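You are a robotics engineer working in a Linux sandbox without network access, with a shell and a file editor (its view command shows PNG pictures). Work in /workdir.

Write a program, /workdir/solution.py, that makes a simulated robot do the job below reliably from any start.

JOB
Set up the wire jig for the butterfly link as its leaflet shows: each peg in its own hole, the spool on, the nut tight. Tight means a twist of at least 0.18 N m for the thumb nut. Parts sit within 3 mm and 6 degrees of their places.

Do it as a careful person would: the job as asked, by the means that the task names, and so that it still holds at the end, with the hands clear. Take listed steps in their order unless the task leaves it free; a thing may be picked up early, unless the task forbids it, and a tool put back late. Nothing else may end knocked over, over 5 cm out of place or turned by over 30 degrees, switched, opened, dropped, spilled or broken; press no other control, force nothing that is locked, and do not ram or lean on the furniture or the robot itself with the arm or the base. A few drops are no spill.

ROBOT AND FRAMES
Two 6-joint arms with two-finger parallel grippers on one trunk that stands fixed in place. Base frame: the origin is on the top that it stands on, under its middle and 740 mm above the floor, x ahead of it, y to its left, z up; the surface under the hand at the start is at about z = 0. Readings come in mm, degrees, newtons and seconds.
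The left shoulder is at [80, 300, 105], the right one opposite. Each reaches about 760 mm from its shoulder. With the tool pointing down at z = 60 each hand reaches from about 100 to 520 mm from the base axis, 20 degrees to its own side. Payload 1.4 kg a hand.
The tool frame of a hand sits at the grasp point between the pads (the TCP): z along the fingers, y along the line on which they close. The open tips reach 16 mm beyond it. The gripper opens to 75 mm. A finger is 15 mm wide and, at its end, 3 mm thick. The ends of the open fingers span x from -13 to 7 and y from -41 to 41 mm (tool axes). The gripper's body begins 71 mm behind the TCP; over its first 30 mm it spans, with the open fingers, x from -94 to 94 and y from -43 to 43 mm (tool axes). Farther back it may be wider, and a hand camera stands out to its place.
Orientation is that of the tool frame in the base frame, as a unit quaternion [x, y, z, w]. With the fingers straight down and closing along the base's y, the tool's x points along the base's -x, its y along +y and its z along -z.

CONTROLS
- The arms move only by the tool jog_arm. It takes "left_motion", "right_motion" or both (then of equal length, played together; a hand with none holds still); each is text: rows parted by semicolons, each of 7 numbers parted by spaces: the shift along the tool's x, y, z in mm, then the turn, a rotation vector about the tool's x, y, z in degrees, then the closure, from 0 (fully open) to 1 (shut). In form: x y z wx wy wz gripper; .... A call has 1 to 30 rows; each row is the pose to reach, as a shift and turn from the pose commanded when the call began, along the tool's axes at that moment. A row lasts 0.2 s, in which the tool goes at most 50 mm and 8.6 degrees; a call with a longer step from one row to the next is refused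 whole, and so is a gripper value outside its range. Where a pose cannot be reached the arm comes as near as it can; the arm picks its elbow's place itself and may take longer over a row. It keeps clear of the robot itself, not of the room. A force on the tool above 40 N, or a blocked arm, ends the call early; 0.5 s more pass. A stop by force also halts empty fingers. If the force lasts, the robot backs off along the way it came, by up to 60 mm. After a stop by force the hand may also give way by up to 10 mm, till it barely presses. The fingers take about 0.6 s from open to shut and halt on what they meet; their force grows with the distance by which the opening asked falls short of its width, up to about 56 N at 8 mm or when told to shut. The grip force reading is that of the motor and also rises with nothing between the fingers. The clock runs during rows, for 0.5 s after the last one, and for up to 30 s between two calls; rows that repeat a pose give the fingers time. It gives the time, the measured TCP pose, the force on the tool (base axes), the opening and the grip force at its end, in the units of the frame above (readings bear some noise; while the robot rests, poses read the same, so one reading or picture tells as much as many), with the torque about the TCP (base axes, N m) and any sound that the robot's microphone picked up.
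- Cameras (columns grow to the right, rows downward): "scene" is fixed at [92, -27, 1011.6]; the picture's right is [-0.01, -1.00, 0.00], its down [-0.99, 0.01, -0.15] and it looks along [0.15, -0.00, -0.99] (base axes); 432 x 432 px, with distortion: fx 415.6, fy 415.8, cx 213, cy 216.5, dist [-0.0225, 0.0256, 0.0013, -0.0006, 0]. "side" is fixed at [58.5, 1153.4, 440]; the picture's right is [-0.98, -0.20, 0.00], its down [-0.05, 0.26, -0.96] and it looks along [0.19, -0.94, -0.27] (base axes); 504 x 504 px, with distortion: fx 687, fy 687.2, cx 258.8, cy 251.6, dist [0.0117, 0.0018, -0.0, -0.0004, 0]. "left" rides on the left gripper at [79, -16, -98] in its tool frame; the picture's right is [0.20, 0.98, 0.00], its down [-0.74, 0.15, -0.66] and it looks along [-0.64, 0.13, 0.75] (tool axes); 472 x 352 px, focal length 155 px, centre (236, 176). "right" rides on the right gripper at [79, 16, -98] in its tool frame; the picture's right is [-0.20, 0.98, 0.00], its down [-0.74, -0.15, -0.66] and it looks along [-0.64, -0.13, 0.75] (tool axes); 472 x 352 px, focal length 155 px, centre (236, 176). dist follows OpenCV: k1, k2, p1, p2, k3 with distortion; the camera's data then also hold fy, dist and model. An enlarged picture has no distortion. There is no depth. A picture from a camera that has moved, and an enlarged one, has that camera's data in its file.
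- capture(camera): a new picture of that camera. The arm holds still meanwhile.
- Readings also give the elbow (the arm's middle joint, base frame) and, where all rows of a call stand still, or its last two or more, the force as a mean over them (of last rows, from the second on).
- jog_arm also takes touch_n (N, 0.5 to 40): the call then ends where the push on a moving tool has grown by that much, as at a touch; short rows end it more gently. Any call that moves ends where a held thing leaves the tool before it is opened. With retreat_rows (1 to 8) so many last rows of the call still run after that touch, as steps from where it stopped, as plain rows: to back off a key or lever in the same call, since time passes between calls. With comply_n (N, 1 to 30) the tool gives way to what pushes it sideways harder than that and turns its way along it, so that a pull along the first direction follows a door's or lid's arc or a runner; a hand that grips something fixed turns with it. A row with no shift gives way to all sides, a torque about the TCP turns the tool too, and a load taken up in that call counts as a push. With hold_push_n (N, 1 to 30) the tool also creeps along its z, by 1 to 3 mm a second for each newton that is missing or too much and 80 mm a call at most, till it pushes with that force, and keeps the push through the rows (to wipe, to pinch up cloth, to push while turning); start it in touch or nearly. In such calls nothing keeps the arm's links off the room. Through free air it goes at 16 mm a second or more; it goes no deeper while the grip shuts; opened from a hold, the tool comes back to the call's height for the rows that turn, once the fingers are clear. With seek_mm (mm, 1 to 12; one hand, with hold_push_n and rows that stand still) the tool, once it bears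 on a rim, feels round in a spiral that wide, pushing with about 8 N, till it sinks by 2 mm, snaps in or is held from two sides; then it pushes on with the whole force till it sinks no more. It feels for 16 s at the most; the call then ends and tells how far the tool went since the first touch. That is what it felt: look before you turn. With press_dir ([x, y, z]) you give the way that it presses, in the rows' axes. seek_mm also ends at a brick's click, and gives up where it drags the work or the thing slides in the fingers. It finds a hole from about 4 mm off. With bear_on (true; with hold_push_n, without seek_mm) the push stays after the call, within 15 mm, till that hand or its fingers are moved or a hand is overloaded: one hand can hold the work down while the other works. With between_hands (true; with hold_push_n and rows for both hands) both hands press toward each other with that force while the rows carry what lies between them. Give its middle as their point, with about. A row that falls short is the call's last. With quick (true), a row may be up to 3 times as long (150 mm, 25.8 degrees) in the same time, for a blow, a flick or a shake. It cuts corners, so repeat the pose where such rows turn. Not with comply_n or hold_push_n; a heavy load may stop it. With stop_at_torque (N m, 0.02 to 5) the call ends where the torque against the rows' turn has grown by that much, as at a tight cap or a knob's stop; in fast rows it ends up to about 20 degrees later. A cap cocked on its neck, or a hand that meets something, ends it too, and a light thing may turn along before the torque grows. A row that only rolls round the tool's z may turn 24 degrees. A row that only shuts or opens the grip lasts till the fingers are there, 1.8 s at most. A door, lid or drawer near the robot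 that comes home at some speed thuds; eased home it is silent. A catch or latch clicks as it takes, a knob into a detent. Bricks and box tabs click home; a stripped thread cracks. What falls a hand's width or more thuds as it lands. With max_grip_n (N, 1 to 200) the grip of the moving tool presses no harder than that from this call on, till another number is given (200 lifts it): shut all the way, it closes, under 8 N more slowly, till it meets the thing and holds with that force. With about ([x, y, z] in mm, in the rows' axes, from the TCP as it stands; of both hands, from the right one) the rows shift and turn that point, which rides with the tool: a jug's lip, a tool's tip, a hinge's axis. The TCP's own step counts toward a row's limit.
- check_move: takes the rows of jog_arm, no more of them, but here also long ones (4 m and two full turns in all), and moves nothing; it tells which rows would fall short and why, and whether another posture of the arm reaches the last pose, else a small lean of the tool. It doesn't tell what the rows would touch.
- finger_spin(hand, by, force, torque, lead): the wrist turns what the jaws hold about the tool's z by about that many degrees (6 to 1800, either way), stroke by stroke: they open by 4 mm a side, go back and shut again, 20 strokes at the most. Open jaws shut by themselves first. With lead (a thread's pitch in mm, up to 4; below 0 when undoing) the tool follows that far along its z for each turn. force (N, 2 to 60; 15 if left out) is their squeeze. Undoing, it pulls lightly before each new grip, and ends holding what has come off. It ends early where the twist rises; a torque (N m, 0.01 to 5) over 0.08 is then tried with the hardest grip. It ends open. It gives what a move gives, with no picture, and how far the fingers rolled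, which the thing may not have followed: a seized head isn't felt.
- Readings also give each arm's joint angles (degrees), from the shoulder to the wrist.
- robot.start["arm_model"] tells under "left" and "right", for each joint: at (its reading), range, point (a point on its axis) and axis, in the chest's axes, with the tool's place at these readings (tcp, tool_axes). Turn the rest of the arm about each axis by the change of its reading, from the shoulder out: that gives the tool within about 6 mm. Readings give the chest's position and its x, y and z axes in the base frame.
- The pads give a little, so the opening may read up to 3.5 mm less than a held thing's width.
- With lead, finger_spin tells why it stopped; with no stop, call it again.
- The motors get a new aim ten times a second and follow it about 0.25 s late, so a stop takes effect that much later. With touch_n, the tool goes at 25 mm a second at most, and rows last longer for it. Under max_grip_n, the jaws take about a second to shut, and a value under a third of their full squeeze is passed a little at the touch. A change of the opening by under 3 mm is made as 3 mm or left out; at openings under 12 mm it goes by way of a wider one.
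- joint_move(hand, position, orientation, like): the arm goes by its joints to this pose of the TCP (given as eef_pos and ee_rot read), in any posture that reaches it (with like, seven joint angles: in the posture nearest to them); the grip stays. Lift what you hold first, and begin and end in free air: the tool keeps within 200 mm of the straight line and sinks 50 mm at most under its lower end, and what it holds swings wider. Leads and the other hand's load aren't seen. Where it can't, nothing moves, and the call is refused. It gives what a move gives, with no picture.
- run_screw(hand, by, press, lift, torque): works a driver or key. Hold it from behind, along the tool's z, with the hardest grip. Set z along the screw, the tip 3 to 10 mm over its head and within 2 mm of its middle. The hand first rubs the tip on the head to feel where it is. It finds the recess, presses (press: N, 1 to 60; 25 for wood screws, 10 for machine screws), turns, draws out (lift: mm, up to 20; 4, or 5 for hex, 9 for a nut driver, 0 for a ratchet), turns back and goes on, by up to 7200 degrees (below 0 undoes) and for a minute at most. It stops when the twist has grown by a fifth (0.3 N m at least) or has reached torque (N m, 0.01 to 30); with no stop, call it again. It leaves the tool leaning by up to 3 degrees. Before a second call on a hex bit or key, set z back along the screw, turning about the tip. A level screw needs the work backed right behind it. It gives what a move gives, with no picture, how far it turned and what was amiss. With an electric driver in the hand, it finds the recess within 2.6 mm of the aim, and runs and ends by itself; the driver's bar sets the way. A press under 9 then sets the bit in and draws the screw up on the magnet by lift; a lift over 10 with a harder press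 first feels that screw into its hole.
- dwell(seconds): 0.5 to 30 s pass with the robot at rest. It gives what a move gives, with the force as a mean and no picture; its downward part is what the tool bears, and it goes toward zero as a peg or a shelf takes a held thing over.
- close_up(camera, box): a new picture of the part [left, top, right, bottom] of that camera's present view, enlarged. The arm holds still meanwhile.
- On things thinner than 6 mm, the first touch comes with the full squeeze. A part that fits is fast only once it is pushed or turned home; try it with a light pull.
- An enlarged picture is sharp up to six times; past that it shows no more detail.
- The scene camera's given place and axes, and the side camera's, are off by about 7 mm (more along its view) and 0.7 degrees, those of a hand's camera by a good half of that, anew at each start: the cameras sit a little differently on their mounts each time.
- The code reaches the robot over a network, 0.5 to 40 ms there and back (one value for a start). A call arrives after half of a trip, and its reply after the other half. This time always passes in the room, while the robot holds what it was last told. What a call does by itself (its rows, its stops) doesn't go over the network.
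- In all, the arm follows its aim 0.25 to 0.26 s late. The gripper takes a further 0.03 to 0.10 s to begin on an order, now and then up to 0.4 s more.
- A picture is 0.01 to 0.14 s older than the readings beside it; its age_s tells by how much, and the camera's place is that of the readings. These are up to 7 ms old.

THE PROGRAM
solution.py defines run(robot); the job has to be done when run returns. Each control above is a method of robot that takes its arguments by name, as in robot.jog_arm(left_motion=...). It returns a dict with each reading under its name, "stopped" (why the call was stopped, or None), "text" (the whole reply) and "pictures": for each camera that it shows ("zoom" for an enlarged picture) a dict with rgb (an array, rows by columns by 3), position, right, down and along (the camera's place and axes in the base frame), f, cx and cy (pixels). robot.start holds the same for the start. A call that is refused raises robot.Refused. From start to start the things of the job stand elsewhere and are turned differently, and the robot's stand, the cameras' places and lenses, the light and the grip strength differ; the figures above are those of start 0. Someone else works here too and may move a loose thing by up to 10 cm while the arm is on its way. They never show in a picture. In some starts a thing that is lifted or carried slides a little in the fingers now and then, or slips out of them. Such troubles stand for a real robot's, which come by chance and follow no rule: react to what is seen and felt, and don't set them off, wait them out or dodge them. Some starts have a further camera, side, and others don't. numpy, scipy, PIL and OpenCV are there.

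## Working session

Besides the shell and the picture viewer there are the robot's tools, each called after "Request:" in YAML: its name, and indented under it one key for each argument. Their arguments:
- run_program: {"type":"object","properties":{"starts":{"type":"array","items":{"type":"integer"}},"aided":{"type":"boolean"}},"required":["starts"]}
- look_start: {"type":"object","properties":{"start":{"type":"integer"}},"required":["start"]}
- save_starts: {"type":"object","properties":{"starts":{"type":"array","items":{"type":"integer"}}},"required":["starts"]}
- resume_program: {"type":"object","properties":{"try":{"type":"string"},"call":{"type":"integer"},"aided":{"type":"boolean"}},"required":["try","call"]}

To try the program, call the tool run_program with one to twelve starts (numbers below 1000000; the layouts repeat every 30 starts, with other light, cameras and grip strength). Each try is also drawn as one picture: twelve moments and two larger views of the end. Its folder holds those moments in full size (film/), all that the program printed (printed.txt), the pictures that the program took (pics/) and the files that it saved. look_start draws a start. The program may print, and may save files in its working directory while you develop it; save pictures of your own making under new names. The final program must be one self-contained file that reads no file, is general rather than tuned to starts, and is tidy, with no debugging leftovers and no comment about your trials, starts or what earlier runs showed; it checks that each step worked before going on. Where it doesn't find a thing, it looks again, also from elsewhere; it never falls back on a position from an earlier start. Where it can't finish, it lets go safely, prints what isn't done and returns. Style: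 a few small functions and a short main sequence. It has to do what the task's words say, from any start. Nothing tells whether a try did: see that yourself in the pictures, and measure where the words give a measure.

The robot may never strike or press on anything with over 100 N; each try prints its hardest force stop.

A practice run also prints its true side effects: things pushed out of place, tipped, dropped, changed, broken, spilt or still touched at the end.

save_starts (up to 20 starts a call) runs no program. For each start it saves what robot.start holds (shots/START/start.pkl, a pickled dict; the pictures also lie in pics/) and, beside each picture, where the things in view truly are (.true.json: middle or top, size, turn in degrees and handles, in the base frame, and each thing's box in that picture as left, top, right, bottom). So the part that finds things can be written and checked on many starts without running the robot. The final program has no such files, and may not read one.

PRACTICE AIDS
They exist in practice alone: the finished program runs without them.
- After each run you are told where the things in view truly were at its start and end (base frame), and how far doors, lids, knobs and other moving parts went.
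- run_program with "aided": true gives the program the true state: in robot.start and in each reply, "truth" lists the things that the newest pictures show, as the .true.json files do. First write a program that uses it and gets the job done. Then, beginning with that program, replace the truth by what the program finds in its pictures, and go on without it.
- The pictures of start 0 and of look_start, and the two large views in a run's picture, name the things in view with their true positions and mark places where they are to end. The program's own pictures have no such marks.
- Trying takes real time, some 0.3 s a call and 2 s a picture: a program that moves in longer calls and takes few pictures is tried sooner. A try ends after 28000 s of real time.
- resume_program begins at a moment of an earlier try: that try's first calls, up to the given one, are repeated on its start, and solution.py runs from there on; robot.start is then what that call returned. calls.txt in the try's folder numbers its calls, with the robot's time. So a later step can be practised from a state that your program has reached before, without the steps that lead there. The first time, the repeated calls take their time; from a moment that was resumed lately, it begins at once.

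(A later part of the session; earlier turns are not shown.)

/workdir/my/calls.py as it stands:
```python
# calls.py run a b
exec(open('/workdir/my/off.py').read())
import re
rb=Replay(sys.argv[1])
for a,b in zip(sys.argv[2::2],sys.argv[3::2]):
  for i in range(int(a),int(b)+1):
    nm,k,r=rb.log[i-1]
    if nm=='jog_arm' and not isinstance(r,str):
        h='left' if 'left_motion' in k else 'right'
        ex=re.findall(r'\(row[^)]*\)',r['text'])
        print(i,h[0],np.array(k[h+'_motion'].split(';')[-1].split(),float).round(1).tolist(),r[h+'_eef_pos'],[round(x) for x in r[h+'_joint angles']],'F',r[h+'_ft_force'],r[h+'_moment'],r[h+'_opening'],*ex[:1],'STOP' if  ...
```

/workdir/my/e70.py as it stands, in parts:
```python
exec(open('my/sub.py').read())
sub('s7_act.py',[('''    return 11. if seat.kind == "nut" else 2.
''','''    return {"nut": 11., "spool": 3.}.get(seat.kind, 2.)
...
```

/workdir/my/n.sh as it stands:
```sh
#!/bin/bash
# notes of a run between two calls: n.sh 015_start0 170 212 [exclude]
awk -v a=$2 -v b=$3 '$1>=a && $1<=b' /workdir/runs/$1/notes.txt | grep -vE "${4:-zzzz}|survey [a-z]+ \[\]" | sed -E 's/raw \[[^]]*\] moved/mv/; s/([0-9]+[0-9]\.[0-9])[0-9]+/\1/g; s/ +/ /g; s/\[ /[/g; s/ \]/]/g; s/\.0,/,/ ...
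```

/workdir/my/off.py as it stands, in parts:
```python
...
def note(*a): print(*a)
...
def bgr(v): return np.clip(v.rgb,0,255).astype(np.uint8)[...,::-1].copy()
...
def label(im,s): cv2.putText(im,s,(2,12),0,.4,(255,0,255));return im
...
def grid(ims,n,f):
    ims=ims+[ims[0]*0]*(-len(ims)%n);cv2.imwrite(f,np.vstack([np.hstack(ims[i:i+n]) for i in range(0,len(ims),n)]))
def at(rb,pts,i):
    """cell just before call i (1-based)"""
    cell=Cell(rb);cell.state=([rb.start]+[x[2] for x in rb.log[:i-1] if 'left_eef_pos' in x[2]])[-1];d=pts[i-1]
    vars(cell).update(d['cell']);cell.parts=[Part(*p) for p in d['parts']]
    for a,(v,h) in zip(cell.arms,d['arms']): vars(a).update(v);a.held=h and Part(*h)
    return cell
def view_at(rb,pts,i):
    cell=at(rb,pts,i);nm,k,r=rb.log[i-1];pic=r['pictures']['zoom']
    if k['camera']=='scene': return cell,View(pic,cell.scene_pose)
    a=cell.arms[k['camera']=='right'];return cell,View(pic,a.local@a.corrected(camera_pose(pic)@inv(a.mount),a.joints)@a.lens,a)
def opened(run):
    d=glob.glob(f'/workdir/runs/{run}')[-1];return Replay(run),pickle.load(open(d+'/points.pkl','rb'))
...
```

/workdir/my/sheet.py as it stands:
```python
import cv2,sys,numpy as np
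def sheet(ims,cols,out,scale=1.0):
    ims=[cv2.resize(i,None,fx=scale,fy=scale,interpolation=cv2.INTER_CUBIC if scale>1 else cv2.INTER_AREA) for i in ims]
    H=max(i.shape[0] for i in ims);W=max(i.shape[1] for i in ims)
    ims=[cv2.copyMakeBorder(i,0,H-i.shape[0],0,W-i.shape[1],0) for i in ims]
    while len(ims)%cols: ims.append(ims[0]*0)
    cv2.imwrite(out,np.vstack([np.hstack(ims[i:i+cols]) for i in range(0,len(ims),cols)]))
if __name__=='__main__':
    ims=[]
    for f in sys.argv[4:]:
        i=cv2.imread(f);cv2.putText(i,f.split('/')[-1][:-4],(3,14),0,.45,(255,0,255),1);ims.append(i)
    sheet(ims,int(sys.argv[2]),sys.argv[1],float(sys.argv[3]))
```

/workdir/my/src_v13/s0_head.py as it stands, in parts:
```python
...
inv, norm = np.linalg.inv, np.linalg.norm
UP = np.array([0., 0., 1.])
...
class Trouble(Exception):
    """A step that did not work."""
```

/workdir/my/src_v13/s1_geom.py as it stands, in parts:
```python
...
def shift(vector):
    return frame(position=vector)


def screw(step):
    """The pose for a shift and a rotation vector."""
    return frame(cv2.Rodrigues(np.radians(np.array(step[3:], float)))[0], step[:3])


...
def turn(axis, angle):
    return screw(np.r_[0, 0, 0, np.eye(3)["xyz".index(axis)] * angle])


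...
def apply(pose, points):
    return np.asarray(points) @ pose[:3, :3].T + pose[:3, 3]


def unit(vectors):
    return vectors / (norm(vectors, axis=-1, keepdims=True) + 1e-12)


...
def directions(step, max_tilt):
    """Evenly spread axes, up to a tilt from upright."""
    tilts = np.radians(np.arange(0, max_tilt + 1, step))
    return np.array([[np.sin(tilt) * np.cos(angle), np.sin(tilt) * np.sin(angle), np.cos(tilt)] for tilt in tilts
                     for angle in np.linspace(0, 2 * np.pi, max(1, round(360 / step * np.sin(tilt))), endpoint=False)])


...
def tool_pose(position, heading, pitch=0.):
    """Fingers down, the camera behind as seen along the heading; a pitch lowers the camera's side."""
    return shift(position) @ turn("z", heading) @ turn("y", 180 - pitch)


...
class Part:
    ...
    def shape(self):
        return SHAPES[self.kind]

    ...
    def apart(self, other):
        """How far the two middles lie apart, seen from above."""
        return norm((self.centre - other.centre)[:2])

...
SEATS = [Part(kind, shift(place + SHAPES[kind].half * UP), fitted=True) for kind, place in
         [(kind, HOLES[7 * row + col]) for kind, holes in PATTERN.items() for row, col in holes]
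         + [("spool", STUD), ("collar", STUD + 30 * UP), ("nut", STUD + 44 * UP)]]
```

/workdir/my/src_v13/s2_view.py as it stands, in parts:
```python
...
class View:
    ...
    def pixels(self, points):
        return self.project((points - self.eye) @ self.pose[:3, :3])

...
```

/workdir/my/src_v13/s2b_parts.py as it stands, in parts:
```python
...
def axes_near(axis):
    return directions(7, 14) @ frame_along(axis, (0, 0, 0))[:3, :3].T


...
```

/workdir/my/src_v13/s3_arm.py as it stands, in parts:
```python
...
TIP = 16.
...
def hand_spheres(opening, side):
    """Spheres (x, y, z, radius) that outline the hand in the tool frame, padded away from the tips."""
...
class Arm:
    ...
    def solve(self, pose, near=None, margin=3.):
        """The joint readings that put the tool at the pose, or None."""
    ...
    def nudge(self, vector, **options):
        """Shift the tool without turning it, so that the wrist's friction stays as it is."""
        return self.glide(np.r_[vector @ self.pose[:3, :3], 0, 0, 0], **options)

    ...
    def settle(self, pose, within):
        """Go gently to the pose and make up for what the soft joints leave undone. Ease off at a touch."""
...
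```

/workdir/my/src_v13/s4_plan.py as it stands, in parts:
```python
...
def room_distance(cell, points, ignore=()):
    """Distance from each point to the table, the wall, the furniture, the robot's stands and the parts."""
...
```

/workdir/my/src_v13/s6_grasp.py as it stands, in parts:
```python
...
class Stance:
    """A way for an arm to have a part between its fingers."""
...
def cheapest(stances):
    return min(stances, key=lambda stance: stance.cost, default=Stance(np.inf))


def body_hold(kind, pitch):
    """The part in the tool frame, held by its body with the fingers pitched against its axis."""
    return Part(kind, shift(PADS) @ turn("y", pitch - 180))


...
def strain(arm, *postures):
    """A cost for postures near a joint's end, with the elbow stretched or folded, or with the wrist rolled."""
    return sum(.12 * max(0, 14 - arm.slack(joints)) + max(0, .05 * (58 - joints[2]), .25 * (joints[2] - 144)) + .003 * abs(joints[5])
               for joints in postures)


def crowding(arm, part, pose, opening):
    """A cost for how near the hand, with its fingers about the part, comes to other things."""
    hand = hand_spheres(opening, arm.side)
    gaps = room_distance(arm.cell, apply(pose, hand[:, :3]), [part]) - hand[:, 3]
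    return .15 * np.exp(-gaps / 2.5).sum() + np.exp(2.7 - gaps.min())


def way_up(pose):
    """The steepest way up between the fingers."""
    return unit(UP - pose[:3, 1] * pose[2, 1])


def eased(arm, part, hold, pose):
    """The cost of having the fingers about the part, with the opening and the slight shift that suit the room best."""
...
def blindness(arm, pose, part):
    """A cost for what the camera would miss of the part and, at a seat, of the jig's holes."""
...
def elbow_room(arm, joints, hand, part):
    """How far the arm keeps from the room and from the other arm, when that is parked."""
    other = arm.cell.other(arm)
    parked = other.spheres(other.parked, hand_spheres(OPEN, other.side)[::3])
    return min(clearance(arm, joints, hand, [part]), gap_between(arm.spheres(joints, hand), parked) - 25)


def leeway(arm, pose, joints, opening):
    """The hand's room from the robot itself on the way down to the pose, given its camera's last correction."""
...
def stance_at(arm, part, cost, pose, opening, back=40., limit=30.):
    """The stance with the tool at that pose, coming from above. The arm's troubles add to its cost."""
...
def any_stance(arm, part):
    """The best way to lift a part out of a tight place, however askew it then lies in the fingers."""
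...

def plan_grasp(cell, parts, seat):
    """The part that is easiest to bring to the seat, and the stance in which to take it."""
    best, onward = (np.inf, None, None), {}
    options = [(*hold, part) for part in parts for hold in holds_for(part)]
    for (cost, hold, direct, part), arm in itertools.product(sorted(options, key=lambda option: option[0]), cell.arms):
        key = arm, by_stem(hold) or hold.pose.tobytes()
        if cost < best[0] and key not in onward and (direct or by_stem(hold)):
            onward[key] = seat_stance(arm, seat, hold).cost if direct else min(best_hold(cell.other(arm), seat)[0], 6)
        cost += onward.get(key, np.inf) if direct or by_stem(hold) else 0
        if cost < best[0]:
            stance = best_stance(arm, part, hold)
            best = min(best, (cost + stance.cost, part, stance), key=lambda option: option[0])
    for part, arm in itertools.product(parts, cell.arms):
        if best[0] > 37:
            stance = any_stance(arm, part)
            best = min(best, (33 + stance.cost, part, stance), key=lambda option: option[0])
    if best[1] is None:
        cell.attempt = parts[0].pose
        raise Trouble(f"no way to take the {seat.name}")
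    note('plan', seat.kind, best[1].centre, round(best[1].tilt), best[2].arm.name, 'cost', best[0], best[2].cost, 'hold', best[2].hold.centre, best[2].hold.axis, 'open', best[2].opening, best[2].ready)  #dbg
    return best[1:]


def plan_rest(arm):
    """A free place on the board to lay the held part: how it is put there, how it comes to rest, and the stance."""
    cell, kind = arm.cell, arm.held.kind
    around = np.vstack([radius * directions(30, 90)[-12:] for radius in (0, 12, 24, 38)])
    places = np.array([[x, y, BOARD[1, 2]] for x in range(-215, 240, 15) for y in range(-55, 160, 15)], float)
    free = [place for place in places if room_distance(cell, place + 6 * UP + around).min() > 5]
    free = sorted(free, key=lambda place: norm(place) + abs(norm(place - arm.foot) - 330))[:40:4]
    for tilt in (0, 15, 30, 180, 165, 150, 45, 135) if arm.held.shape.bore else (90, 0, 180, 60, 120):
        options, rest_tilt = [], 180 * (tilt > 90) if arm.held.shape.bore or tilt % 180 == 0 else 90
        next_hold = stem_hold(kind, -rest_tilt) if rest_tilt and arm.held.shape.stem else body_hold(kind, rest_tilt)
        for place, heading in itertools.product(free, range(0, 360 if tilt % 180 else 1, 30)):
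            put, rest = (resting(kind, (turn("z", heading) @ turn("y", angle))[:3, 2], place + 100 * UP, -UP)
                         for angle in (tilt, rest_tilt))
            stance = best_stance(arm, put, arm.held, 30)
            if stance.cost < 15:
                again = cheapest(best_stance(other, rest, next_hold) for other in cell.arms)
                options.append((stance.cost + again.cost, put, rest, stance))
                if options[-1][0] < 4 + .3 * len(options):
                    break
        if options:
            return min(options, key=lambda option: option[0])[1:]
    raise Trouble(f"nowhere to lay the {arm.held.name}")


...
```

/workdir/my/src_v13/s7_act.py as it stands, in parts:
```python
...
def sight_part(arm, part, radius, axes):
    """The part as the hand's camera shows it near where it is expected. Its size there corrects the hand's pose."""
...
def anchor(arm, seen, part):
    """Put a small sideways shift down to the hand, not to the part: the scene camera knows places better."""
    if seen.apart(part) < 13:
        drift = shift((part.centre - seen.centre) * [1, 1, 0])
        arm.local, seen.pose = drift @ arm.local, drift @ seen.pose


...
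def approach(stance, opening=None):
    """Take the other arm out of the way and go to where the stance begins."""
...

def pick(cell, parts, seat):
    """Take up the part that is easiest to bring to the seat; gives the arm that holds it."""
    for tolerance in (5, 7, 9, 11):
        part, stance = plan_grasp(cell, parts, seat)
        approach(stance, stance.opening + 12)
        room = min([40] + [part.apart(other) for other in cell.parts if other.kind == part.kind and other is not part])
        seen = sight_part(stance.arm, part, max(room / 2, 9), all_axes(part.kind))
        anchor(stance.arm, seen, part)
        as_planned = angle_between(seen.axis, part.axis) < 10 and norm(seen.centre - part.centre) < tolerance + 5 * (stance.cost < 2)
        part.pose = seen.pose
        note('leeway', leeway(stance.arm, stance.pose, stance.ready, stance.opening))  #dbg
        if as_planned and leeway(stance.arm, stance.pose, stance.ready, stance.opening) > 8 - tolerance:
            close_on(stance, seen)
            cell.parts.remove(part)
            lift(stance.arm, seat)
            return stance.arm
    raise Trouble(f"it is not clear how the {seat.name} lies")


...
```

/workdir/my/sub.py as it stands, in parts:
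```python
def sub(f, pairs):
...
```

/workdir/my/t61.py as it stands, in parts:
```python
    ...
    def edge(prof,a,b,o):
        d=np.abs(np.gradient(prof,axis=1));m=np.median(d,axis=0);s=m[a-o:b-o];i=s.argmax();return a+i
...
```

```bash
cd /workdir && cat > my/t100.py <<'EOF'
exec(open('/workdir/my/off.py').read())
rb,pts=opened('051_start4024')
ims=[]
for i in [91,507,520,524,535,543,549,581,1532]:
    for j in range(i,i-5,-1):
        if rb.log[j-1][0]=='close_up':
            cell,v=view_at(rb,pts,j)
            c=v.pixels(np.array([-265,103,10.]))
            if 0<c[0]<v.rgb.shape[1] and 0<c[1]<v.rgb.shape[0]:
                ims.append(label(cv2.resize(bgr(v),(300,300),interpolation=cv2.INTER_AREA),f'{j} {rb.log[j-1][1]["camera"]}'));break
grid(ims,5,'my/a.png')
cell=at(rb,pts,588)
print([a.foot for a in cell.arms],[a.stand_error for a in cell.arms],cell.arms[0].limits)
EOF
python3 my/t100.py; my/n.sh 051_start4024 1270 1300 | head -8;  my/n.sh 051_start4024 1528 1568; python3 my/calls.py 051_start4024 1550 1567 | cut -c1-260
```

```text
[array([-347.38,   81.85,   73.45]), array([ 110.93, -308.48,   61.96])] [array([6.8 , 0.29, 9.35]), array([-1.67, -1.65, -2.14])] [[-148.  173.]
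 [ -88.  118.]
 [   2.  175.]
 [ -88.   88.]
 [   2.  178.]
 [-118.  118.]]
1270 survey collar [([-274,104,4.0],0,1.18),([-272,136,15.0],60,0.27),([-261,65,15.0],90,0.01),([-260,35,15.0],90,0.0)]
1270 plan collar [-274.0 103.9 4.5] 0 left cost 67.1 34.1 hold [-4.21 0 16.9] [0.48 -0 -0.88] open 39.0 [17.1 -1.96 132.8 75.3 83.8 7.12]
1274 sight collar [-284.4 96.4 7.] raw 0.14 moved [-10.3 -7.55 2.5] tilt 10.2 turned 10.2 score 1.68
1274 leeway -16.6
1274 plan collar [-274.0 103.9 7.] 10 left cost 54.7 21.7 hold [-4.5 0 16.6] [0.3 -0.03 -0.95] open 39.0 [28.1 -10.0 134.4 74.7 89.4 21.1]
1277 sight collar [-283.8 101.3 4.5] raw 2.01 moved [-9.81 -2.62 -2.5] tilt 0.08 turned 10.1 score 1.76
1277 leeway 11.4
1277 TROUBLE no way to take the collar
1528 survey collar [([-274,104,4.0],0,1.16),([-271,136,15.0],90,0.11),([-260,36,15.0],90,0.0),([-261,64,15.0],90,0.01)]
1528 plan collar [-274.0 104.4 4.5] 0 left cost 68.6 35.6 hold [-4.44 0 16.9] [0.52 -0.03 -0.85] open 39.0 [15.7 1.15 131.8 76.0 83.1 4.75]
1532 sight collar [-285.1 96.4 7.] raw 0.14 moved [-11.1 -8.01 2.5] tilt 9.87 turned 9.87 score 1.77
1532 leeway -3.17
1532 plan collar [-285.1 96.4 7.] 10 left cost 53.8 20.8 hold [2.36 0 16.9] [0.31 0.02 -0.95] open 39.0 [28.0 -15.9 137.2 74.5 90.7 28.9]
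1535 sight collar [-282.9 100.7 4.5] raw 1.80 moved [2.2 4.39 -2.5] tilt 0.07 turned 9.80 score 1.76
1535 leeway 22.6
1540 sight collar [-285.0 92.7 3.49] raw 4.45 moved [0.15 -3.68 -1.01] tilt 0.06 turned 0.11 score 1.70
1544 sight collar [-285.4 93.1 3.62] raw 3.91 moved [-0.41 0.47 0.13] tilt 0.03 turned 0.03 score 1.55
1550 TOUCH [-0.8 2.1 -4.59] [2.35 5.19 16.8] 0.10
1553 sight collar [-286.0 93.6 3.73] raw 3.41 moved [-0.64 0.45 0.1] tilt 0.03 turned 0.02 score 1.53
1554 TOUCH [-1.09 1.56 -3.98] [3.9 4.56 17.4] 0.10
1556 TOUCH [-0.77 1.44 -0.1] [3.59 2.61 9.9] 0.10
1567 TROUBLE the left hand did not get there
1550 l [-1.5, 1.2, 3.2, 0.0, 0.0, 0.0, 0.5] [132.9, 252.2, 25.5] [14, -10, 0, 144, 64, 84, 14] F [5.5, 1.5, 16.8] [-0.28, -0.15, 0.18] 38.5 
1551 l [0.7, 0.0, -1.9, 0.0, 0.0, 0.0, 0.5] [133.0, 252.5, 25.9] [14, -10, 0, 144, 64, 84, 14] F [3.9, 0.5, 10.5] [-0.23, -0.09, 0.06] 38.7 
1552 l [-0.4, 1.1, -0.3, -1.3, -1.3, 0.9, 0.5] [133.1, 252.5, 25.9] [15, -12, 0, 144, 64, 84, 14] F [3.4, -0.6, 6.2] [-0.14, -0.01, 0.04] 38.7 
1554 l [-1.3, 1.4, 3.1, 0.0, 0.0, 0.0, 0.5] [133.1, 252.9, 25.1] [15, -12, 0, 144, 63, 84, 14] F [6.0, -0.1, 17.4] [-0.37, -0.14, 0.1] 38.7 
1555 l [0.6, 0.0, -1.9, 0.0, 0.0, 0.0, 0.5] [133.0, 252.9, 25.5] [15, -12, 0, 144, 64, 84, 14] F [4.1, 0.9, 13.9] [-0.28, -0.12, 0.1] 38.7 
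1556 l [-0.4, 1.3, -0.1, 0.0, 0.0, 0.0, 0.5] [133.0, 253.3, 25.6] [15, -12, 0, 144, 64, 84, 14] F [4.3, -1.1, 9.9] [-0.2, -0.05, 0.1] 38.7 
1557 l [0.6, 0.0, -1.9, 0.0, 0.0, 0.0, 0.5] [133.1, 253.3, 26.0] [15, -12, 0, 144, 64, 84, 14] F [1.2, -3.0, 6.2] [-0.12, 0.0, 0.04] 38.9 
1558 l [-0.2, 1.1, -0.5, 0.0, 0.0, 0.0, 0.5] [133.0, 253.8, 26.1] [14, -12, 0, 144, 64, 84, 13] F [1.2, -2.4, 4.8] [-0.1, -0.02, 0.02] 38.9 
1559 l [-0.4, 0.8, -0.4, 0.0, 0.0, 0.0, 0.5] [133.0, 253.8, 26.0] [14, -12, 0, 144, 64, 84, 13] F [0.9, -3.3, 4.8] [-0.11, 0.01, 0.02] 38.9 
1560 l [-0.3, 0.8, -0.5, 0.0, 0.0, 0.0, 0.5] [133.0, 253.8, 26.0] [14, -12, 0, 144, 64, 84, 13] F [0.8, -1.6, 4.9] [-0.11, 0.0, 0.02] 38.9 
1561 l [-0.3, 0.8, -0.5, 0.0, 0.0, 0.0, 0.5] [133.0, 253.8, 26.0] [14, -12, 0, 144, 64, 84, 13] F [1.4, -2.1, 4.6] [-0.12, -0.02, 0.04] 38.9 
1562 l [-3.8, 1.9, 9.3, -1.2, -0.1, 0.4, 0.5] [133.0, 253.8, 26.0] [14, -12, 0, 144, 64, 84, 13] F [0.2, -1.5, 4.2] [-0.09, -0.01, 0.04] 38.9 (row 1: the arm would meet the robot's body; short by 5.0 mm and 1.0 degrees) 
1563 l [-3.8, 1.9, 9.3, -1.2, -0.1, 0.4, 0.5] [133.0, 253.8, 26.0] [14, -12, 0, 144, 64, 84, 13] F [0.8, -2.5, 4.1] [-0.12, -0.02, -0.02] 38.9 (row 1: the arm would meet the robot's body; short by 5.0 mm and 1.0 degrees) 
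1564 l [-3.8, 1.9, 9.3, -1.2, -0.1, 0.4, 0.5] [133.0, 253.8, 26.0] [14, -12, 0, 144, 64, 84, 13] F [1.2, -2.0, 4.5] [-0.13, -0.01, -0.03] 38.9 (row 1: the arm would meet the robot's body; short by 5.0 mm and 1.0 degrees) 
1565 l [-3.8, 1.9, 9.3, -1.3, -0.1, 0.4, 0.5] [133.0, 253.8, 26.0] [14, -12, 0, 144, 64, 84, 13] F [1.4, -2.1, 4.3] [-0.09, 0.02, 0.01] 38.9 (row 1: the arm would meet the robot's body; short by 5.0 mm and 1.0 degrees) 
1566 l [-3.8, 1.9, 9.3, -1.3, -0.1, 0.4, 0.5] [133.0, 253.8, 26.0] [14, -12, 0, 144, 64, 84, 13] F [1.5, -1.3, 4.0] [-0.14, 0.0, 0.04] 38.9 (row 1: the arm would meet the robot's body; short by 5.0 mm and 1.0 degrees) 
1567 l [-3.8, 1.9, 9.3, -1.3, -0.1, 0.4, 0.5] [133.0, 253.8, 26.0] [14, -12, 0, 144, 64, 84, 13] F [0.9, -1.9, 5.1] [-0.12, -0.01, 0.02] 38.9 (row 1: the arm would meet the robot's body; short by 5.0 mm and 1.0 degrees) 
```

View /workdir/my/a.png

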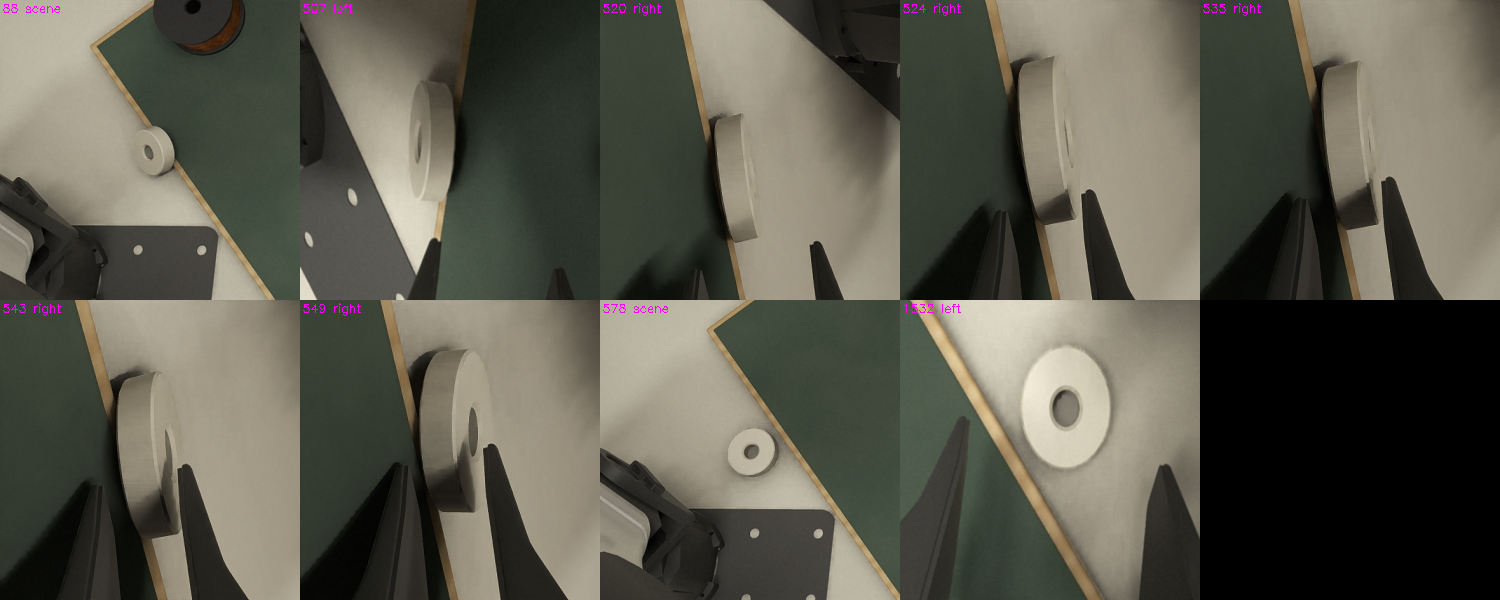

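```bash
cd /workdir && nproc && cat > my/t101.py <<'EOF'
exec(open('/workdir/my/off.py').read())
rb,pts=opened('051_start4024')
cell=at(rb,pts,589);cell.failures=[]
part=[p for p in cell.parts if p.kind=='collar'][0];print(part.centre)
arm=cell.arms[1]
for pitch in (-55,-50,-45,-40,-30,30,40,45,50,55,60):
    hold=body_hold('collar',pitch);out=[]
    for angle in range(0,360,15):
        pose=part.pose@turn('z',angle)@inv(hold.pose)
        j=arm.solve(pose)
        if j is not None:
            c,p,o=eased(arm,part,hold,pose)
            out.append((angle,round(c,1),round(crowding(arm,part,p,o),1),round(stance_at(arm,part,c,p,o,limit=1e5).cost,1)))
    print(pitch,[tuple(float(x) for x in o) for o in out])
t=time.time()
for a in cell.arms: s=any_stance(a,part);print(a.name,s.cost,time.time()-t)
EOF
python3 my/t101.py; cat src/s5_cell.py
```

```text
2
[-272.09  103.65    4.5 ]
-55 [(15.0, 1.5130247422549855e+20, 1.5130247422549855e+20, inf)]
-50 [(15.0, 1.168094717192856e+16, 1.168094717192856e+16, inf)]
-45 [(15.0, 691777263991.2, 691777263991.2, inf), (255.0, 691626272160.3, 691626272160.3, inf)]
-40 [(15.0, 33844587.8, 33844587.8, inf), (255.0, 396885727588.6, 396885727588.6, inf)]
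-30 [(15.0, 699.9, 698.3, 712.8), (255.0, 2782868859793859.5, 2782868859793859.5, inf)]
30 [(90.0, 2.3557267550077e+16, 2.3557267550077e+16, inf), (105.0, 708162184406325.6, 708162184406325.6, inf), (120.0, 3249122284458631.5, 3249122284458631.5, inf), (135.0, 1.2138502039592362e+17, 1.2138502039592362e+17, inf), (150.0, 3.5614884296975447e+18, 3.5614884296975447e+18, inf), (165.0, 1.7724343181823357e+17, 1.7724343181823357e+17, inf), (180.0, 1.7724654818648784e+17, 1.7724654818648784e+17, inf)]
40 [(75.0, 3.7135193583344116e+19, 3.7135193583344116e+19, inf), (90.0, 8127432948695530.0, 8127432948695530.0, inf), (105.0, 369883934653666.6, 369883934653666.6, inf), (120.0, 3228473621811303.5, 3228473621811303.5, inf), (135.0, 118162138931978.6, 118162138931978.6, inf), (150.0, 78439695844147.4, 78439695844147.4, inf), (165.0, 5968655001921.2, 5968655001921.2, inf), (180.0, 1633251661.9, 1633251661.9, inf), (195.0, 976641.8, 976641.8, inf)]
45 [(75.0, 7.464698065635301e+18, 7.464698065635301e+18, inf), (90.0, 2.9004351633229064e+16, 2.9004351633229064e+16, inf), (105.0, 1354518925281109.0, 1354518925281109.0, inf), (120.0, 60846179486446.4, 60846179486446.4, inf), (135.0, 5727927659309.0, 5727927659309.0, inf), (150.0, 2627930680484.2, 2627930680484.2, inf), (165.0, 353750161.2, 353750161.2, inf), (180.0, 96754.6, 96753.0, 96786.4), (195.0, 124.9, 123.3, 157.3)]
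50 [(75.0, 1.253807921937685e+19, 1.253807921937685e+19, inf), (90.0, 1.3093829983863698e+16, 1.3093829983863698e+16, inf), (105.0, 334888702916536.8, 334888702916536.8, inf), (120.0, 802696442613.3, 802696442613.3, inf), (135.0, 181822774612.9, 181822774612.9, inf), (150.0, 375909229.4, 375909229.4, inf), (165.0, 375923755.7, 375923755.7, inf), (180.0, 375931413.1, 375931413.1, inf), (195.0, 375931536.1, 375931536.1, inf)]
55 [(75.0, 9.38708324057641e+19, 9.38708324057641e+19, inf), (90.0, 2.7857545357646816e+16, 2.7857545357646816e+16, inf), (105.0, 7560828494692.2, 7560828494692.2, inf), (120.0, 147225075514090.5, 147225075514090.5, inf), (135.0, 147235027235709.5, 147235027235709.5, inf), (150.0, 147243165532932.5, 147243165532932.5, inf), (165.0, 147248935454099.9, 147248935454099.9, inf), (180.0, 147251943493788.2, 147251943493788.2, inf), (195.0, 147251984487495.0, 147251984487495.0, inf)]
60 [(75.0, 6.4601993542177415e+19, 6.4601993542177415e+19, inf), (90.0, 6370700131800138.0, 6370700131800138.0, inf), (105.0, 2649530589400773.0, 2649530589400773.0, inf), (120.0, 2649729581809984.5, 2649729581809984.5, inf), (135.0, 2649908224472350.5, 2649908224472350.5, inf), (150.0, 2650054337954661.0, 2650054337954661.0, inf), (165.0, 2650157958799800.0, 2650157958799800.0, inf), (180.0, 2650212020141777.0, 2650212020141777.0, inf), (195.0, 2650212834715185.5, 2650212834715185.5, inf)]
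left inf 21.135574340820312
right inf 38.638991355895996
# ---------------------------------------------------------------- the robot in its room

class Cell:
    """The robot, its latest readings and what is known of the things before it."""

    def __init__(self, robot):
        self.robot, self.state = robot, robot.start
        self.base, self.scene_pose, self.parts = np.eye(4), np.eye(4), []
        self.attempt, self.failures = np.eye(4), []
        self.arms = [Arm(self, "left"), Arm(self, "right")]

    def other(self, arm):
        return self.arms[arm is self.arms[0]]

    def loose(self, kind):
        return [part for part in self.parts if part.kind == kind and not part.fitted]

    def call(self, control, **arguments):
        try:
            reply = getattr(self.robot, control)(**arguments)
        except self.robot.Refused as refusal:
            raise Trouble(f"{control} was refused: {refusal}") from refusal
        if "left_eef_pos" in reply:
            self.state = reply
        return reply


def postures_over(arm, place, slants):
    """For each swing and pitch, a posture about so from which the hand's camera overlooks the place."""
    hand = hand_spheres(OPEN, arm.side)
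    for swing, pitch in slants:
        for scale, extra in itertools.product((1, .6, .3), (0, 10, 20, -20)):
            pose = tool_pose(place, heading_from(arm, place) + swing * scale, pitch + extra) @ shift([-25, 0, -115])
            joints = arm.solve(pose, margin=5.)
            if joints is not None and clearance(arm, joints, hand) > 25:
                yield joints
                break


def finger_outline():
    """Points on the open fingers' outline in the tool frame, and the outline's direction there."""
    corners = np.array([[7, 7.35, -10.8], [7, 2.7, TIP], [7, 0, TIP], [-5, 0, TIP], [-28.5, 0, -14]]) + [0, OPEN / 2, 0]
    edges = [np.c_[np.linspace(a, b, count + 2)[1:-1] * [1, sign, 1], np.tile(unit(a - b) * [sign, 1, sign], (count, 1))]
             for sign in (1, -1) for a, b, count in zip(corners, corners[1:], (16, 3, 8, 16))]
    return np.hsplit(np.vstack(edges), 2)


def find_lens(arm, views):
    """The camera's pose in the tool frame, from the fingers' outline against several backgrounds."""
    view, (points, along), error = views[0], finger_outline(), np.zeros(6)
    view.rgb, view.pose = np.mean([other.rgb for other in views], axis=0), arm.mount
    normals = unit(view.pixels(points + along) - view.pixels(points))[:, ::-1] * [1, -1]
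    local, light = apply(inv(arm.mount), points), np.log(view.smooth.mean(2) + 10)
    for step in (2.5, .8):
        trials = error[:3] + step * np.array(list(itertools.product(range(-6, 7), repeat=3))) * [1, 1, 1.5]
        pixels = view.project(local - trials[:, None])
        contrast = sample(light, pixels + 3 * step * normals) - sample(light, pixels - 3 * step * normals)
        error[:3] = trials[np.tanh(3 * contrast).mean(1).argmax()]

    def seen(values):
        return view.project(apply(inv(screw(values)), local))

    for reach in (5, 3, 2):
        pixels = seen(error)
        offsets, clear = edge_offsets(view, pixels, normals, reach)
        error = least_squares(lambda values: np.r_[2 * clear * (((seen(values) - pixels) * normals).sum(1) - offsets),
                                                   values / np.repeat([8, .3], 3)], error, loss="soft_l1").x
    return arm.mount @ screw(error)


def fit_errors(cell, sights):
    """Find the robot's place and each arm's offsets from sights of the jig."""
    base = cell.base
    spread = np.r_[25, 25, 1, np.tile([1.2, .5, 1.2, 2.5, 2.5, 2.5, 2, 1, 2.5, .4, .4, .4, 4, 4, 4], 2)]

    def adopt(values):
        cell.base = base @ screw([*values[:2], 0, 0, 0, values[2]])
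        for arm, own in zip(cell.arms, values[3:].reshape(2, -1)):
            arm.offsets, arm.tool_error = own[:6], screw(own[6:12])
            arm.stand_error = own[12:] + (arm.home_pose - arm.chain(arm.home + arm.offsets)[0])[:3, 3]

    def errors(values):
        adopt(values)
        misses = [unscrew(inv(view.arm.corrected(view.reading, view.joints)) @ view.pose @ inv(view.arm.lens)) for view in sights]
        return np.r_[values / spread, (misses / np.array([.6, .6, .6, .2, .25, .4])).ravel()]

    adopt(least_squares(errors, np.zeros(len(spread)), loss="soft_l1", f_scale=2.).x)


def calibrate(cell):
    """Let each hand's camera look at its fingers and at the jig, and learn the arm's errors from that."""
    sights = []
    for arm in cell.arms:
        fingers, before = [], len(sights)
        for joints in postures_over(arm, HOLES.mean(0), ((0, 8), (-60, 15), (60, 15), (15, 35), (-25, 0))):
            with contextlib.suppress(Trouble):
                travel(arm, joints)
                fingers.append(look_at_hand(arm, [0, 0, 10], 58))
                max_shift = 25 if len(sights) > before else 70
                view = look(cell, arm, HOLES.mean(0), 60 + max_shift)
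                if len(register(view, max_shift, (30, 10))) >= 31:
                    sights.append(view)
                    fit_errors(cell, sights)
        choose_parking(arm)
        park(arm)
        if len(sights) < before + 2:
            raise Trouble(f"the {arm.name} camera did not see the jig")
        arm.lens = find_lens(arm, fingers)
        fit_errors(cell, sights)


def follow_jig(cell):
    """With both arms out of the way, see anew where the jig is, since it may slide."""
    for arm in cell.arms:
        park(arm)
    view = look(cell, None, HOLES.mean(0), 90)
    if len(register(view, 9, (4, .3))) >= 12:
        moved = view.pose @ inv(cell.scene_pose)
        moved = screw([*(apply(moved, HOLES) - HOLES).mean(0)[:2], 0, 0, 0, unscrew(moved)[5]])
        note('jig moved', unscrew(moved))  #dbg
        cell.base, cell.scene_pose = moved @ cell.base, moved @ cell.scene_pose


def look_around(cell):
    """See whether the fitted pegs are still in their holes, and where the loose parts are, also behind the arms."""
    follow_jig(cell)
    view = look(cell, None, HOLES.mean(0), 90)
    note('still', [round(float(locate(part, view, 3, [], [2] * 6).score), 2) for part in cell.parts if part.fitted and not part.shape.bore])  #dbg
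    cell.parts = [part for part in cell.parts if part.fitted and (part.shape.bore or locate(part, view, 3, [], [2] * 6).score > .7)]
    doubtful = []
    for take_aside in (park, unfold):
        if len(cell.parts) < len(SEATS):
            for arm in cell.arms:
                take_aside(arm)
            doubtful += survey(cell, None, TILES, 150)
    accept(cell, doubtful)


def search(cell, seat):
    """Look farther out for the part that the seat lacks, and then from the hands."""
    accept(cell, survey(cell, None, OUTER_TILES, 150))
    for x, y in itertools.product(range(-330, 400, 140), (-170, -40, 90, 190)):
        if cell.loose(seat.kind):
            return
        centre = np.array([x, y, 15.])
        arm = min(cell.arms, key=lambda arm: norm(arm.foot - centre))
        spots = [centre + [*offset, 0] for offset in itertools.product((-35, 35), repeat=2)]
        for joints in postures_over(arm, centre, [(0, 25)]):
            park(cell.other(arm))
            with contextlib.suppress(Trouble):
                travel(arm, joints)
                accept(cell, survey(cell, arm, spots, 45))
    if not cell.loose(seat.kind):
        cell.failures.clear()
        raise Trouble(f"no {seat.name} is to be seen")
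```

```bash
cd /workdir && for d in runs/0[34]*/ runs/051*/; do [ -f $d/notes.txt ] && awk -v d=$(basename $d) '/^[0-9]+ plan /{for(i=1;i<=NF;i++) if($i=="cost"){c=$(i+1);s=$(i+2);a=$(i-1);t=$(i-2)}; if(p) print p" -> replan"; p=(c>38)? d" "$1" "$3" "t" "a" "c" "s:""} /TROUBLE/{if(p){$1="";print p" ->"$0};p=""} / held /{if(p) print p" -> held";p=""}' $d/notes.txt; done | cut -c1-120 | tail -40; ls -d runs/*start24 runs/*start1014 runs/*start54 2>/dev/null; grep -hE "(plan|sight) collar|TROUBLE" runs/*start1014/notes.txt | cut -c1-150 | head -20; sed -n '/^def directions/,/^$/p;/^def tool_pose/,/^$/p;/^class Part/,/^def /p' src/s1_geom.py
```

```text
032_start62 219 blue 0 right 57.96 24.96 -> TROUBLE the blue is not in the fingers
032_start65 529 red 0 right 41.85 8.85 -> replan
038_start2026 13 nut 0 left 40.90 7.90 -> TROUBLE the left hand did not get there
038_start2026 42 nut 0 left 43.77 10.77 -> TROUBLE the left hand did not get there
042_start2026 11 nut 0 left 43.84 10.84 -> replan
042_start2026 16 nut 0 left 44.61 11.61 -> replan
042_start2026 19 nut 0 left 44.92 11.92 -> TROUBLE the left hand did not get there
042_start2026 45 nut 0 left 47.50 14.50 -> replan
042_start2026 50 nut 0 left 47.58 14.58 -> replan
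042_start2026 53 nut 0 left 47.47 14.47 -> replan
042_start2026 56 nut 0 left 47.73 14.73 -> held
048_start3035 520 red 0 right 41.67 8.67 -> replan
051_start4024 1270 collar 0 left 67.11 34.11 -> replan
051_start4024 1274 collar 10 left 54.79 21.79 -> TROUBLE no way to take the collar
051_start4024 1528 collar 0 left 68.67 35.67 -> replan
051_start4024 1532 collar 10 left 53.86 20.86 -> TROUBLE the left hand did not get there
runs/028_start24
runs/034_start1014
def directions(step, max_tilt):
    """Evenly spread axes, up to a tilt from upright."""
    tilts = np.radians(np.arange(0, max_tilt + 1, step))
    return np.array([[np.sin(tilt) * np.cos(angle), np.sin(tilt) * np.sin(angle), np.cos(tilt)] for tilt in tilts
                     for angle in np.linspace(0, 2 * np.pi, max(1, round(360 / step * np.sin(tilt))), endpoint=False)])

def tool_pose(position, heading, pitch=0.):
    """Fingers down, the camera behind as seen along the heading; a pitch lowers the camera's side."""
    return shift(position) @ turn("z", heading) @ turn("y", 180 - pitch)

class Part:
    kind: str
    pose: np.ndarray
    score: float = 0.
    fitted: bool = False

    @property
    def name(self):
        return f"{self.kind} peg" if self.kind in PATTERN else self.kind

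    @property
    def shape(self):
        return SHAPES[self.kind]

    @property
    def centre(self):
        return self.pose[:3, 3]

    @property
    def axis(self):
        return self.pose[:3, 2]

    @property
    def nose(self):
        """The middle of the end that goes first when it is fitted."""
        return self.centre - (self.shape.half + self.shape.stem) * self.axis

    @property
    def tilt(self):
        return angle_between(UP, self.axis)

    def apart(self, other):
        """How far the two middles lie apart, seen from above."""
        return norm((self.centre - other.centre)[:2])

    def distance(self, points):
        local, shape = apply(inv(self.pose), points), self.shape
        return np.minimum(cylinder_distance(local, shape.radius, -shape.half, shape.half),
                          cylinder_distance(local, shape.stem_radius, -shape.half - shape.stem, 0))


# where the parts belong, in the leaflet's order
SEATS = [Part(kind, shift(place + SHAPES[kind].half * UP), fitted=True) for kind, place in
         [(kind, HOLES[7 * row + col]) for kind, holes in PATTERN.items() for row, col in holes]
         + [("spool", STUD), ("collar", STUD + 30 * UP), ("nut", STUD + 44 * UP)]]

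grep: runs/*start1014/notes.txt: No such file or directory
```

```bash
cd /workdir && cat > my/e71.py <<'EOF'
exec(open('my/sub.py').read())
sub('s6_grasp.py',[('''def plan_grasp(cell, parts, seat):
    """The part that is easiest to bring to the seat, and the stance in which to take it."""
    best, onward = (np.inf, None, None), {}
''','''def usual_grasp(cell, parts, seat):
    """The least cost of bringing a part to the seat by one of the usual holds, that part and the stance."""
    best, onward = (np.inf, parts[0], Stance(np.inf)), {}
'''),
('''            best = min(best, (cost + stance.cost, part, stance), key=lambda option: option[0])
    for part, arm in itertools.product(parts, cell.arms):
''','''            best = min(best, (cost + stance.cost, part, stance), key=lambda option: option[0])
    return best


def plan_grasp(cell, parts, seat):
    """The part that is easiest to bring to the seat, and the stance in which to take it."""
    best = usual_grasp(cell, parts, seat)
    for part, arm in itertools.product(parts, cell.arms):
'''),
('''    if best[1] is None:
        cell.attempt = parts[0].pose
        raise Trouble(f"no way to take the {seat.name}")
    note('plan', seat.kind,''','''    best[2].arm and note('plan', seat.kind,'''),
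('''def plan_rest(arm):
''','''def free_pushes(cell, part):
    """Level pushes that meet nothing and do not lead toward the table's edge."""
    surface = apply(part.pose, part.shape.surface()) + 3 * UP
    for way in directions(30, 90)[-12:]:
        steps = np.outer(np.arange(0, 71, 5), way)
        room = [room_distance(cell, surface + step, [part]).min() for step in steps]
        ahead = apply(inv(cell.base), part.centre + steps)[:, 0]
        yield from (steps[i] for i in (7, 14) if min(room[:i + 1]) > np.clip(room[0] - .5, -5, 1) and ahead[i] > min(ahead[0], 60))


def push_stance(arm, part, push):
    """The best way for the arm to set its shut fingers behind the part and to follow the push."""
    way, best = unit(push), Stance(np.inf)
    behind = part.centre - 1.5 * UP + ((part.shape.surface() @ (way @ part.pose[:3, :3])).min() - 9) * way
    for axis, heading in itertools.product(directions(18, 54), range(0, 360, 30)):
        lean = np.cross(UP, axis) / np.sinc(np.arccos(axis[2]) / np.pi)
        pose = screw([*behind, *np.degrees(lean)]) @ tool_pose(0 * UP, heading) @ shift([-1, 0, -TIP])
        cost = crowding(arm, None, pose, 0.) + 4 * abs(pose[:3, 0] @ way)
        stance = stance_at(arm, part, cost, pose, 0., back=60., limit=min(best.cost, 30))
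        if stance.cost < best.cost:
            cost = max(crowding(arm, part, shift(share * push) @ pose, 0.) for share in (.25, .5, .75, 1))
            stance.cost = max(stance.cost, stance_at(arm, part, cost, shift(push) @ pose, 0.).cost)
            best = cheapest([best, stance])
    return best


def plan_push(cell, part, seat, limit):
    """A stance and a push after which the part is easier to take, both at a cost under the limit, or None."""
    options, parts = [], cell.parts
    for push in list(free_pushes(cell, part)):
        moved = Part(part.kind, shift(push) @ part.pose)
        cell.parts = [moved if other is part else other for other in parts]
        cost, _, stance = usual_grasp(cell, [moved], seat)
        options += [(cost + .03 * norm(push), push)] * int(stance.cost < limit)
    cell.parts = parts
    for _, push in sorted(options, key=lambda option: option[0]):
        stance = cheapest(push_stance(arm, part, push) for arm in cell.arms)
        note('push option', _, push, stance.cost, stance.arm and stance.arm.name, stance.way, stance.ready)  #dbg
        if stance.cost < limit:
            return stance, push
    return None


def plan_rest(arm):
''')])
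sub('s7_act.py',[('seen.apart(part) < 13:','seen.apart(part) < 18:'),
('''def pick(cell, parts, seat):
''','''def shove(part, stance, push):
    """Push the part along the ground with shut fingers."""
    arm = stance.arm
    approach(stance, 1)
    anchor(arm, sight_part(arm, part, 18, axes_near(part.axis)), part)
    for offset in (20 * stance.way, *np.linspace(0 * push, push + 6 * unit(push), 5)):
        arm.settle(shift(offset) @ stance.pose, within=1.5)
        note('  push', arm.pose[:3, 3] - stance.pose[:3, 3], arm.force)  #dbg
    arm.nudge(40 * stance.way)


def pick(cell, parts, seat):
'''),
('''        part, stance = plan_grasp(cell, parts, seat)
        approach(''','''        part, stance = plan_grasp(cell, parts, seat)
        if stance.cost > 14 and (push := plan_push(cell, part, seat, min(stance.cost - 4, 20))):
            shove(part, *push)
            raise Trouble(f"the {part.name} had to be pushed out of a tight place")
        if stance.arm is None:
            cell.attempt = part.pose
            raise Trouble(f"no way to take the {part.name}")
        approach(''')])
EOF
python3 my/e71.py; cat > my/t102.py <<'EOF'
exec(open('/workdir/my/off.py').read())
rb,pts=opened('051_start4024')
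cell=at(rb,pts,589);cell.failures=[]
part=[p for p in cell.parts if p.kind=='collar'][0];print(part.centre)
t=time.time();print(list(free_pushes(cell,part)))
print(plan_push(cell,part,SEATS[9],20)is None,time.time()-t)
EOF
python3 my/t102.py; cat runs/0[34]*/notes.txt | awk '/^[0-9]+ plan /{for(i=1;i<=NF;i++) if($i=="cost"){s=$(i+2)}; n++; if(s>8)a++; if(s>14){b++; print $3,$(NF-22),s}} END{print n,a,b}'; ls my/*res*.py my/r*.py 2>/dev/null | head
```

```text
[-272.09  103.65    4.5 ]
[array([ 0., 35.,  0.]), array([ 0., 70.,  0.]), array([-17.5 ,  30.31,   0.  ]), array([-35.  ,  60.62,   0.  ]), array([-30.31,  17.5 ,   0.  ])]
push option 11.680991169245807 [ 0. 70.  0.] 29.97852543088081 right [ 0.51 -0.29  0.81] [72.95 29.19 91.64 26.77 73.7  67.05]
push option 12.568446686879648 [-35.    60.62   0.  ] inf None None None
push option 25.735645360556823 [-17.5   30.31   0.  ] inf None None None
True 29.386412143707275
blue 0 24.96
nut ] 14.50
nut 0 14.58
nut 0 14.47
nut ] 14.73
nut 0 14.12
452 22 6
```

```bash
cd /workdir && cat > my/t103.py <<'EOF'
exec(open('/workdir/my/off.py').read())
rb,pts=opened('051_start4024')
cell=at(rb,pts,589);cell.failures=[]
part=[p for p in cell.parts if p.kind=='collar'][0]
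for push in (np.array([0,70,0.]),np.array([-35,60.6,0.])):
  way=unit(push);behind = part.centre - 1.5 * UP + ((part.shape.surface() @ (way @ part.pose[:3, :3])).min() - 9) * way
  print(behind,room_distance(cell,behind[None]+[[0,0,0],[0,0,4],[0,0,8]],[part]))
  for arm in cell.arms:
    out=[]
    for axis, heading in itertools.product(directions(18, 54), range(0, 360, 30)):
        lean = np.cross(UP, axis) / np.sinc(np.arccos(axis[2]) / np.pi)
        pose = screw([*behind, *np.degrees(lean)]) @ tool_pose(0 * UP, heading) @ shift([-1, 0, -TIP])
        c=crowding(arm,None,pose,0.)
        if c>60: continue
        j=arm.solve(pose)
        if j is None: continue
        r=arm.solve(shift(60*way_up(pose))@pose,j)
        if r is None: continue
        hand=hand_spheres(0.,arm.side)
        out.append((stance_at(arm,part,c,pose,0.,60.,1e5).cost,c,*axis,heading,abs(pose[:3,0]@way),elbow_room(arm,r,hand,part),elbow_room(arm,j,hand[hand[:,2]<-70],part),leeway(arm,pose,j,0.),blindness(arm,pose,part),strain(arm,j,r),*[crowding(arm,part,shift(s*push)@pose,0.) for s in (.25,.5,1)],stance_at(arm,part,0,shift(push)@pose,0.).cost))
    print(arm.name,len(out))
    for o in sorted(out)[:4]: print('  ',' '.join('%.1f'%min(x,999) for x in o))
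EOF
python3 my/t103.py; ls my/*.py | tr '\n' ' ' | sed 's/my\/t[0-9]*.py //g; s/my\/e[0-9]*.py //g'
```

```text
[-272.09   79.65    3.  ] [ 3.    7.   10.86]
left 10
   22.4 18.7 0.3 0.0 1.0 30.0 0.5 9.8 1.5 0.3 0.0 0.6 999.0 999.0 999.0 999.0
   29.6 23.6 0.5 -0.3 0.8 60.0 0.9 27.5 25.0 2.9 1.1 1.6 22.9 22.9 22.9 3.8
   37.7 33.8 0.5 0.3 0.8 300.0 0.9 39.8 24.6 26.1 0.0 1.6 22.9 22.9 22.9 24.4
   39.6 6.2 0.3 0.0 1.0 300.0 0.9 20.3 2.4 -7.3 0.0 0.9 5.7 5.7 5.6 1.7
right 10
   26.5 23.6 0.5 -0.3 0.8 60.0 0.9 25.9 25.0 8.6 0.0 0.4 22.9 22.9 22.9 2.9
   28.1 22.4 0.5 -0.3 0.8 90.0 1.0 36.9 19.5 0.5 1.1 0.2 21.5 21.5 21.5 4.0
   37.1 31.5 0.6 0.0 0.8 120.0 0.9 38.7 11.9 20.6 2.1 1.4 21.6 21.6 999.0 999.0
   85.4 51.4 0.6 -0.6 0.6 60.0 0.8 26.8 0.2 -7.2 0.0 0.4 50.9 50.9 50.9 999.0
[-260.09   82.87    3.  ] [3.   7.   8.15]
left 5
   20.3 15.5 0.3 0.0 1.0 90.0 0.9 29.4 7.7 21.2 2.1 1.3 4.7 37.4 3.0 2.2
   58.5 52.7 0.2 -0.3 1.0 60.0 0.5 18.2 -0.5 1.4 0.0 1.5 999.0 999.0 999.0 999.0
   58.9 53.1 0.2 0.3 1.0 300.0 1.0 18.4 -0.4 1.6 0.0 1.6 999.0 999.0 999.0 999.0
   93.0 15.0 0.3 0.0 1.0 270.0 0.9 29.3 7.7 -10.0 0.0 1.4 15.5 999.0 999.0 999.0
right 2
   859.5 52.7 0.2 -0.3 1.0 60.0 0.5 -14.1 -0.5 12.1 0.0 0.7 999.0 999.0 999.0 999.0
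   999.0 38.7 0.3 -0.5 0.8 240.0 0.4 -35.6 -36.3 -68.9 2.1 0.6 30.1 999.0 999.0 999.0
my/base.py my/cal.py my/calls.py my/devlog.py my/ds.py my/final_v1.py my/final_v2.py my/final_v3.py my/final_v4.py my/jigdim.py my/mk.py my/mont.py my/notes.py my/off.py my/pat.py my/plot.py my/probe.py my/probe2.py my/probe3.py my/sheet.py my/shots.py my/show.py my/sub.py my/tab.py 
```

```bash
cd /workdir && cat > my/e72.py <<'EOF'
exec(open('my/sub.py').read())
sub('s6_grasp.py',[('''    behind = part.centre - 1.5 * UP + ((part''','''    behind = part.centre + ((part'''),
('''        cost = crowding(arm, None, pose, 0.) + 4 * abs(pose[:3, 0] @ way)
''','''        pose[2, 3] += np.abs(pose[2, :2]) @ [6, 3]
        cost = crowding(arm, None, pose, 0.) + 4 * abs(pose[:3, 0] @ way)
''')])
sub('s7_act.py',[('arm.settle(shift(offset) @ stance.pose, within=1.5)','arm.settle(shift(offset - 2 * UP) @ stance.pose, within=1.5)')])
EOF
python3 my/e72.py; python3 my/t102.py; cat my/probe3.py | head -20
```

```text
[-272.09  103.65    4.5 ]
[array([ 0., 35.,  0.]), array([ 0., 70.,  0.]), array([-17.5 ,  30.31,   0.  ]), array([-35.  ,  60.62,   0.  ]), array([-30.31,  17.5 ,   0.  ])]
push option 11.680991169245807 [ 0. 70.  0.] 9.317681678657276 right [ 0.51 -0.29  0.81] [72.95 28.98 91.19 27.43 73.7  67.05]
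False 28.56087017059326

def run(robot):
    import pickle
    cell = Cell(robot); cell.base = np.eye(4)
    rng = np.random.default_rng(1); out = []
    for a in cell.arms:
        a.follow(joint_line(a, a.joints, a.parked)); a.grip(36)
    arm = cell.arms[0]; hand = hand_spheres(36., arm.side)
    tg = lambda q: (segment_distance(apply(arm.chain(q)[0], hand[:, :3]), 0 * UP, 300 * UP) - 45 - hand[:, 3]).min()
    while len(out) < 400:
        p = np.array([rng.uniform(-60, 170), rng.uniform(-90, 170), rng.uniform(5, 70)])
        pose = screw([*p, *rng.uniform(-35, 35, 2), 0]) @ tool_pose(0 * UP, rng.uniform(0, 360))
        q = arm.solve(pose)
        if q is None or not (self_room(arm, q, hand) > 25 and 12 < tg(q) < 32):
            continue
        d = unit(rng.normal(size=3) + 2 * unit(-p * [1, 1, .3]))
        qs = [q]
        for i in range(1, 27):
            qs.append(arm.solve(shift(d * 1.5 * i) @ pose, qs[-1]))
            if qs[-1] is None: break
```

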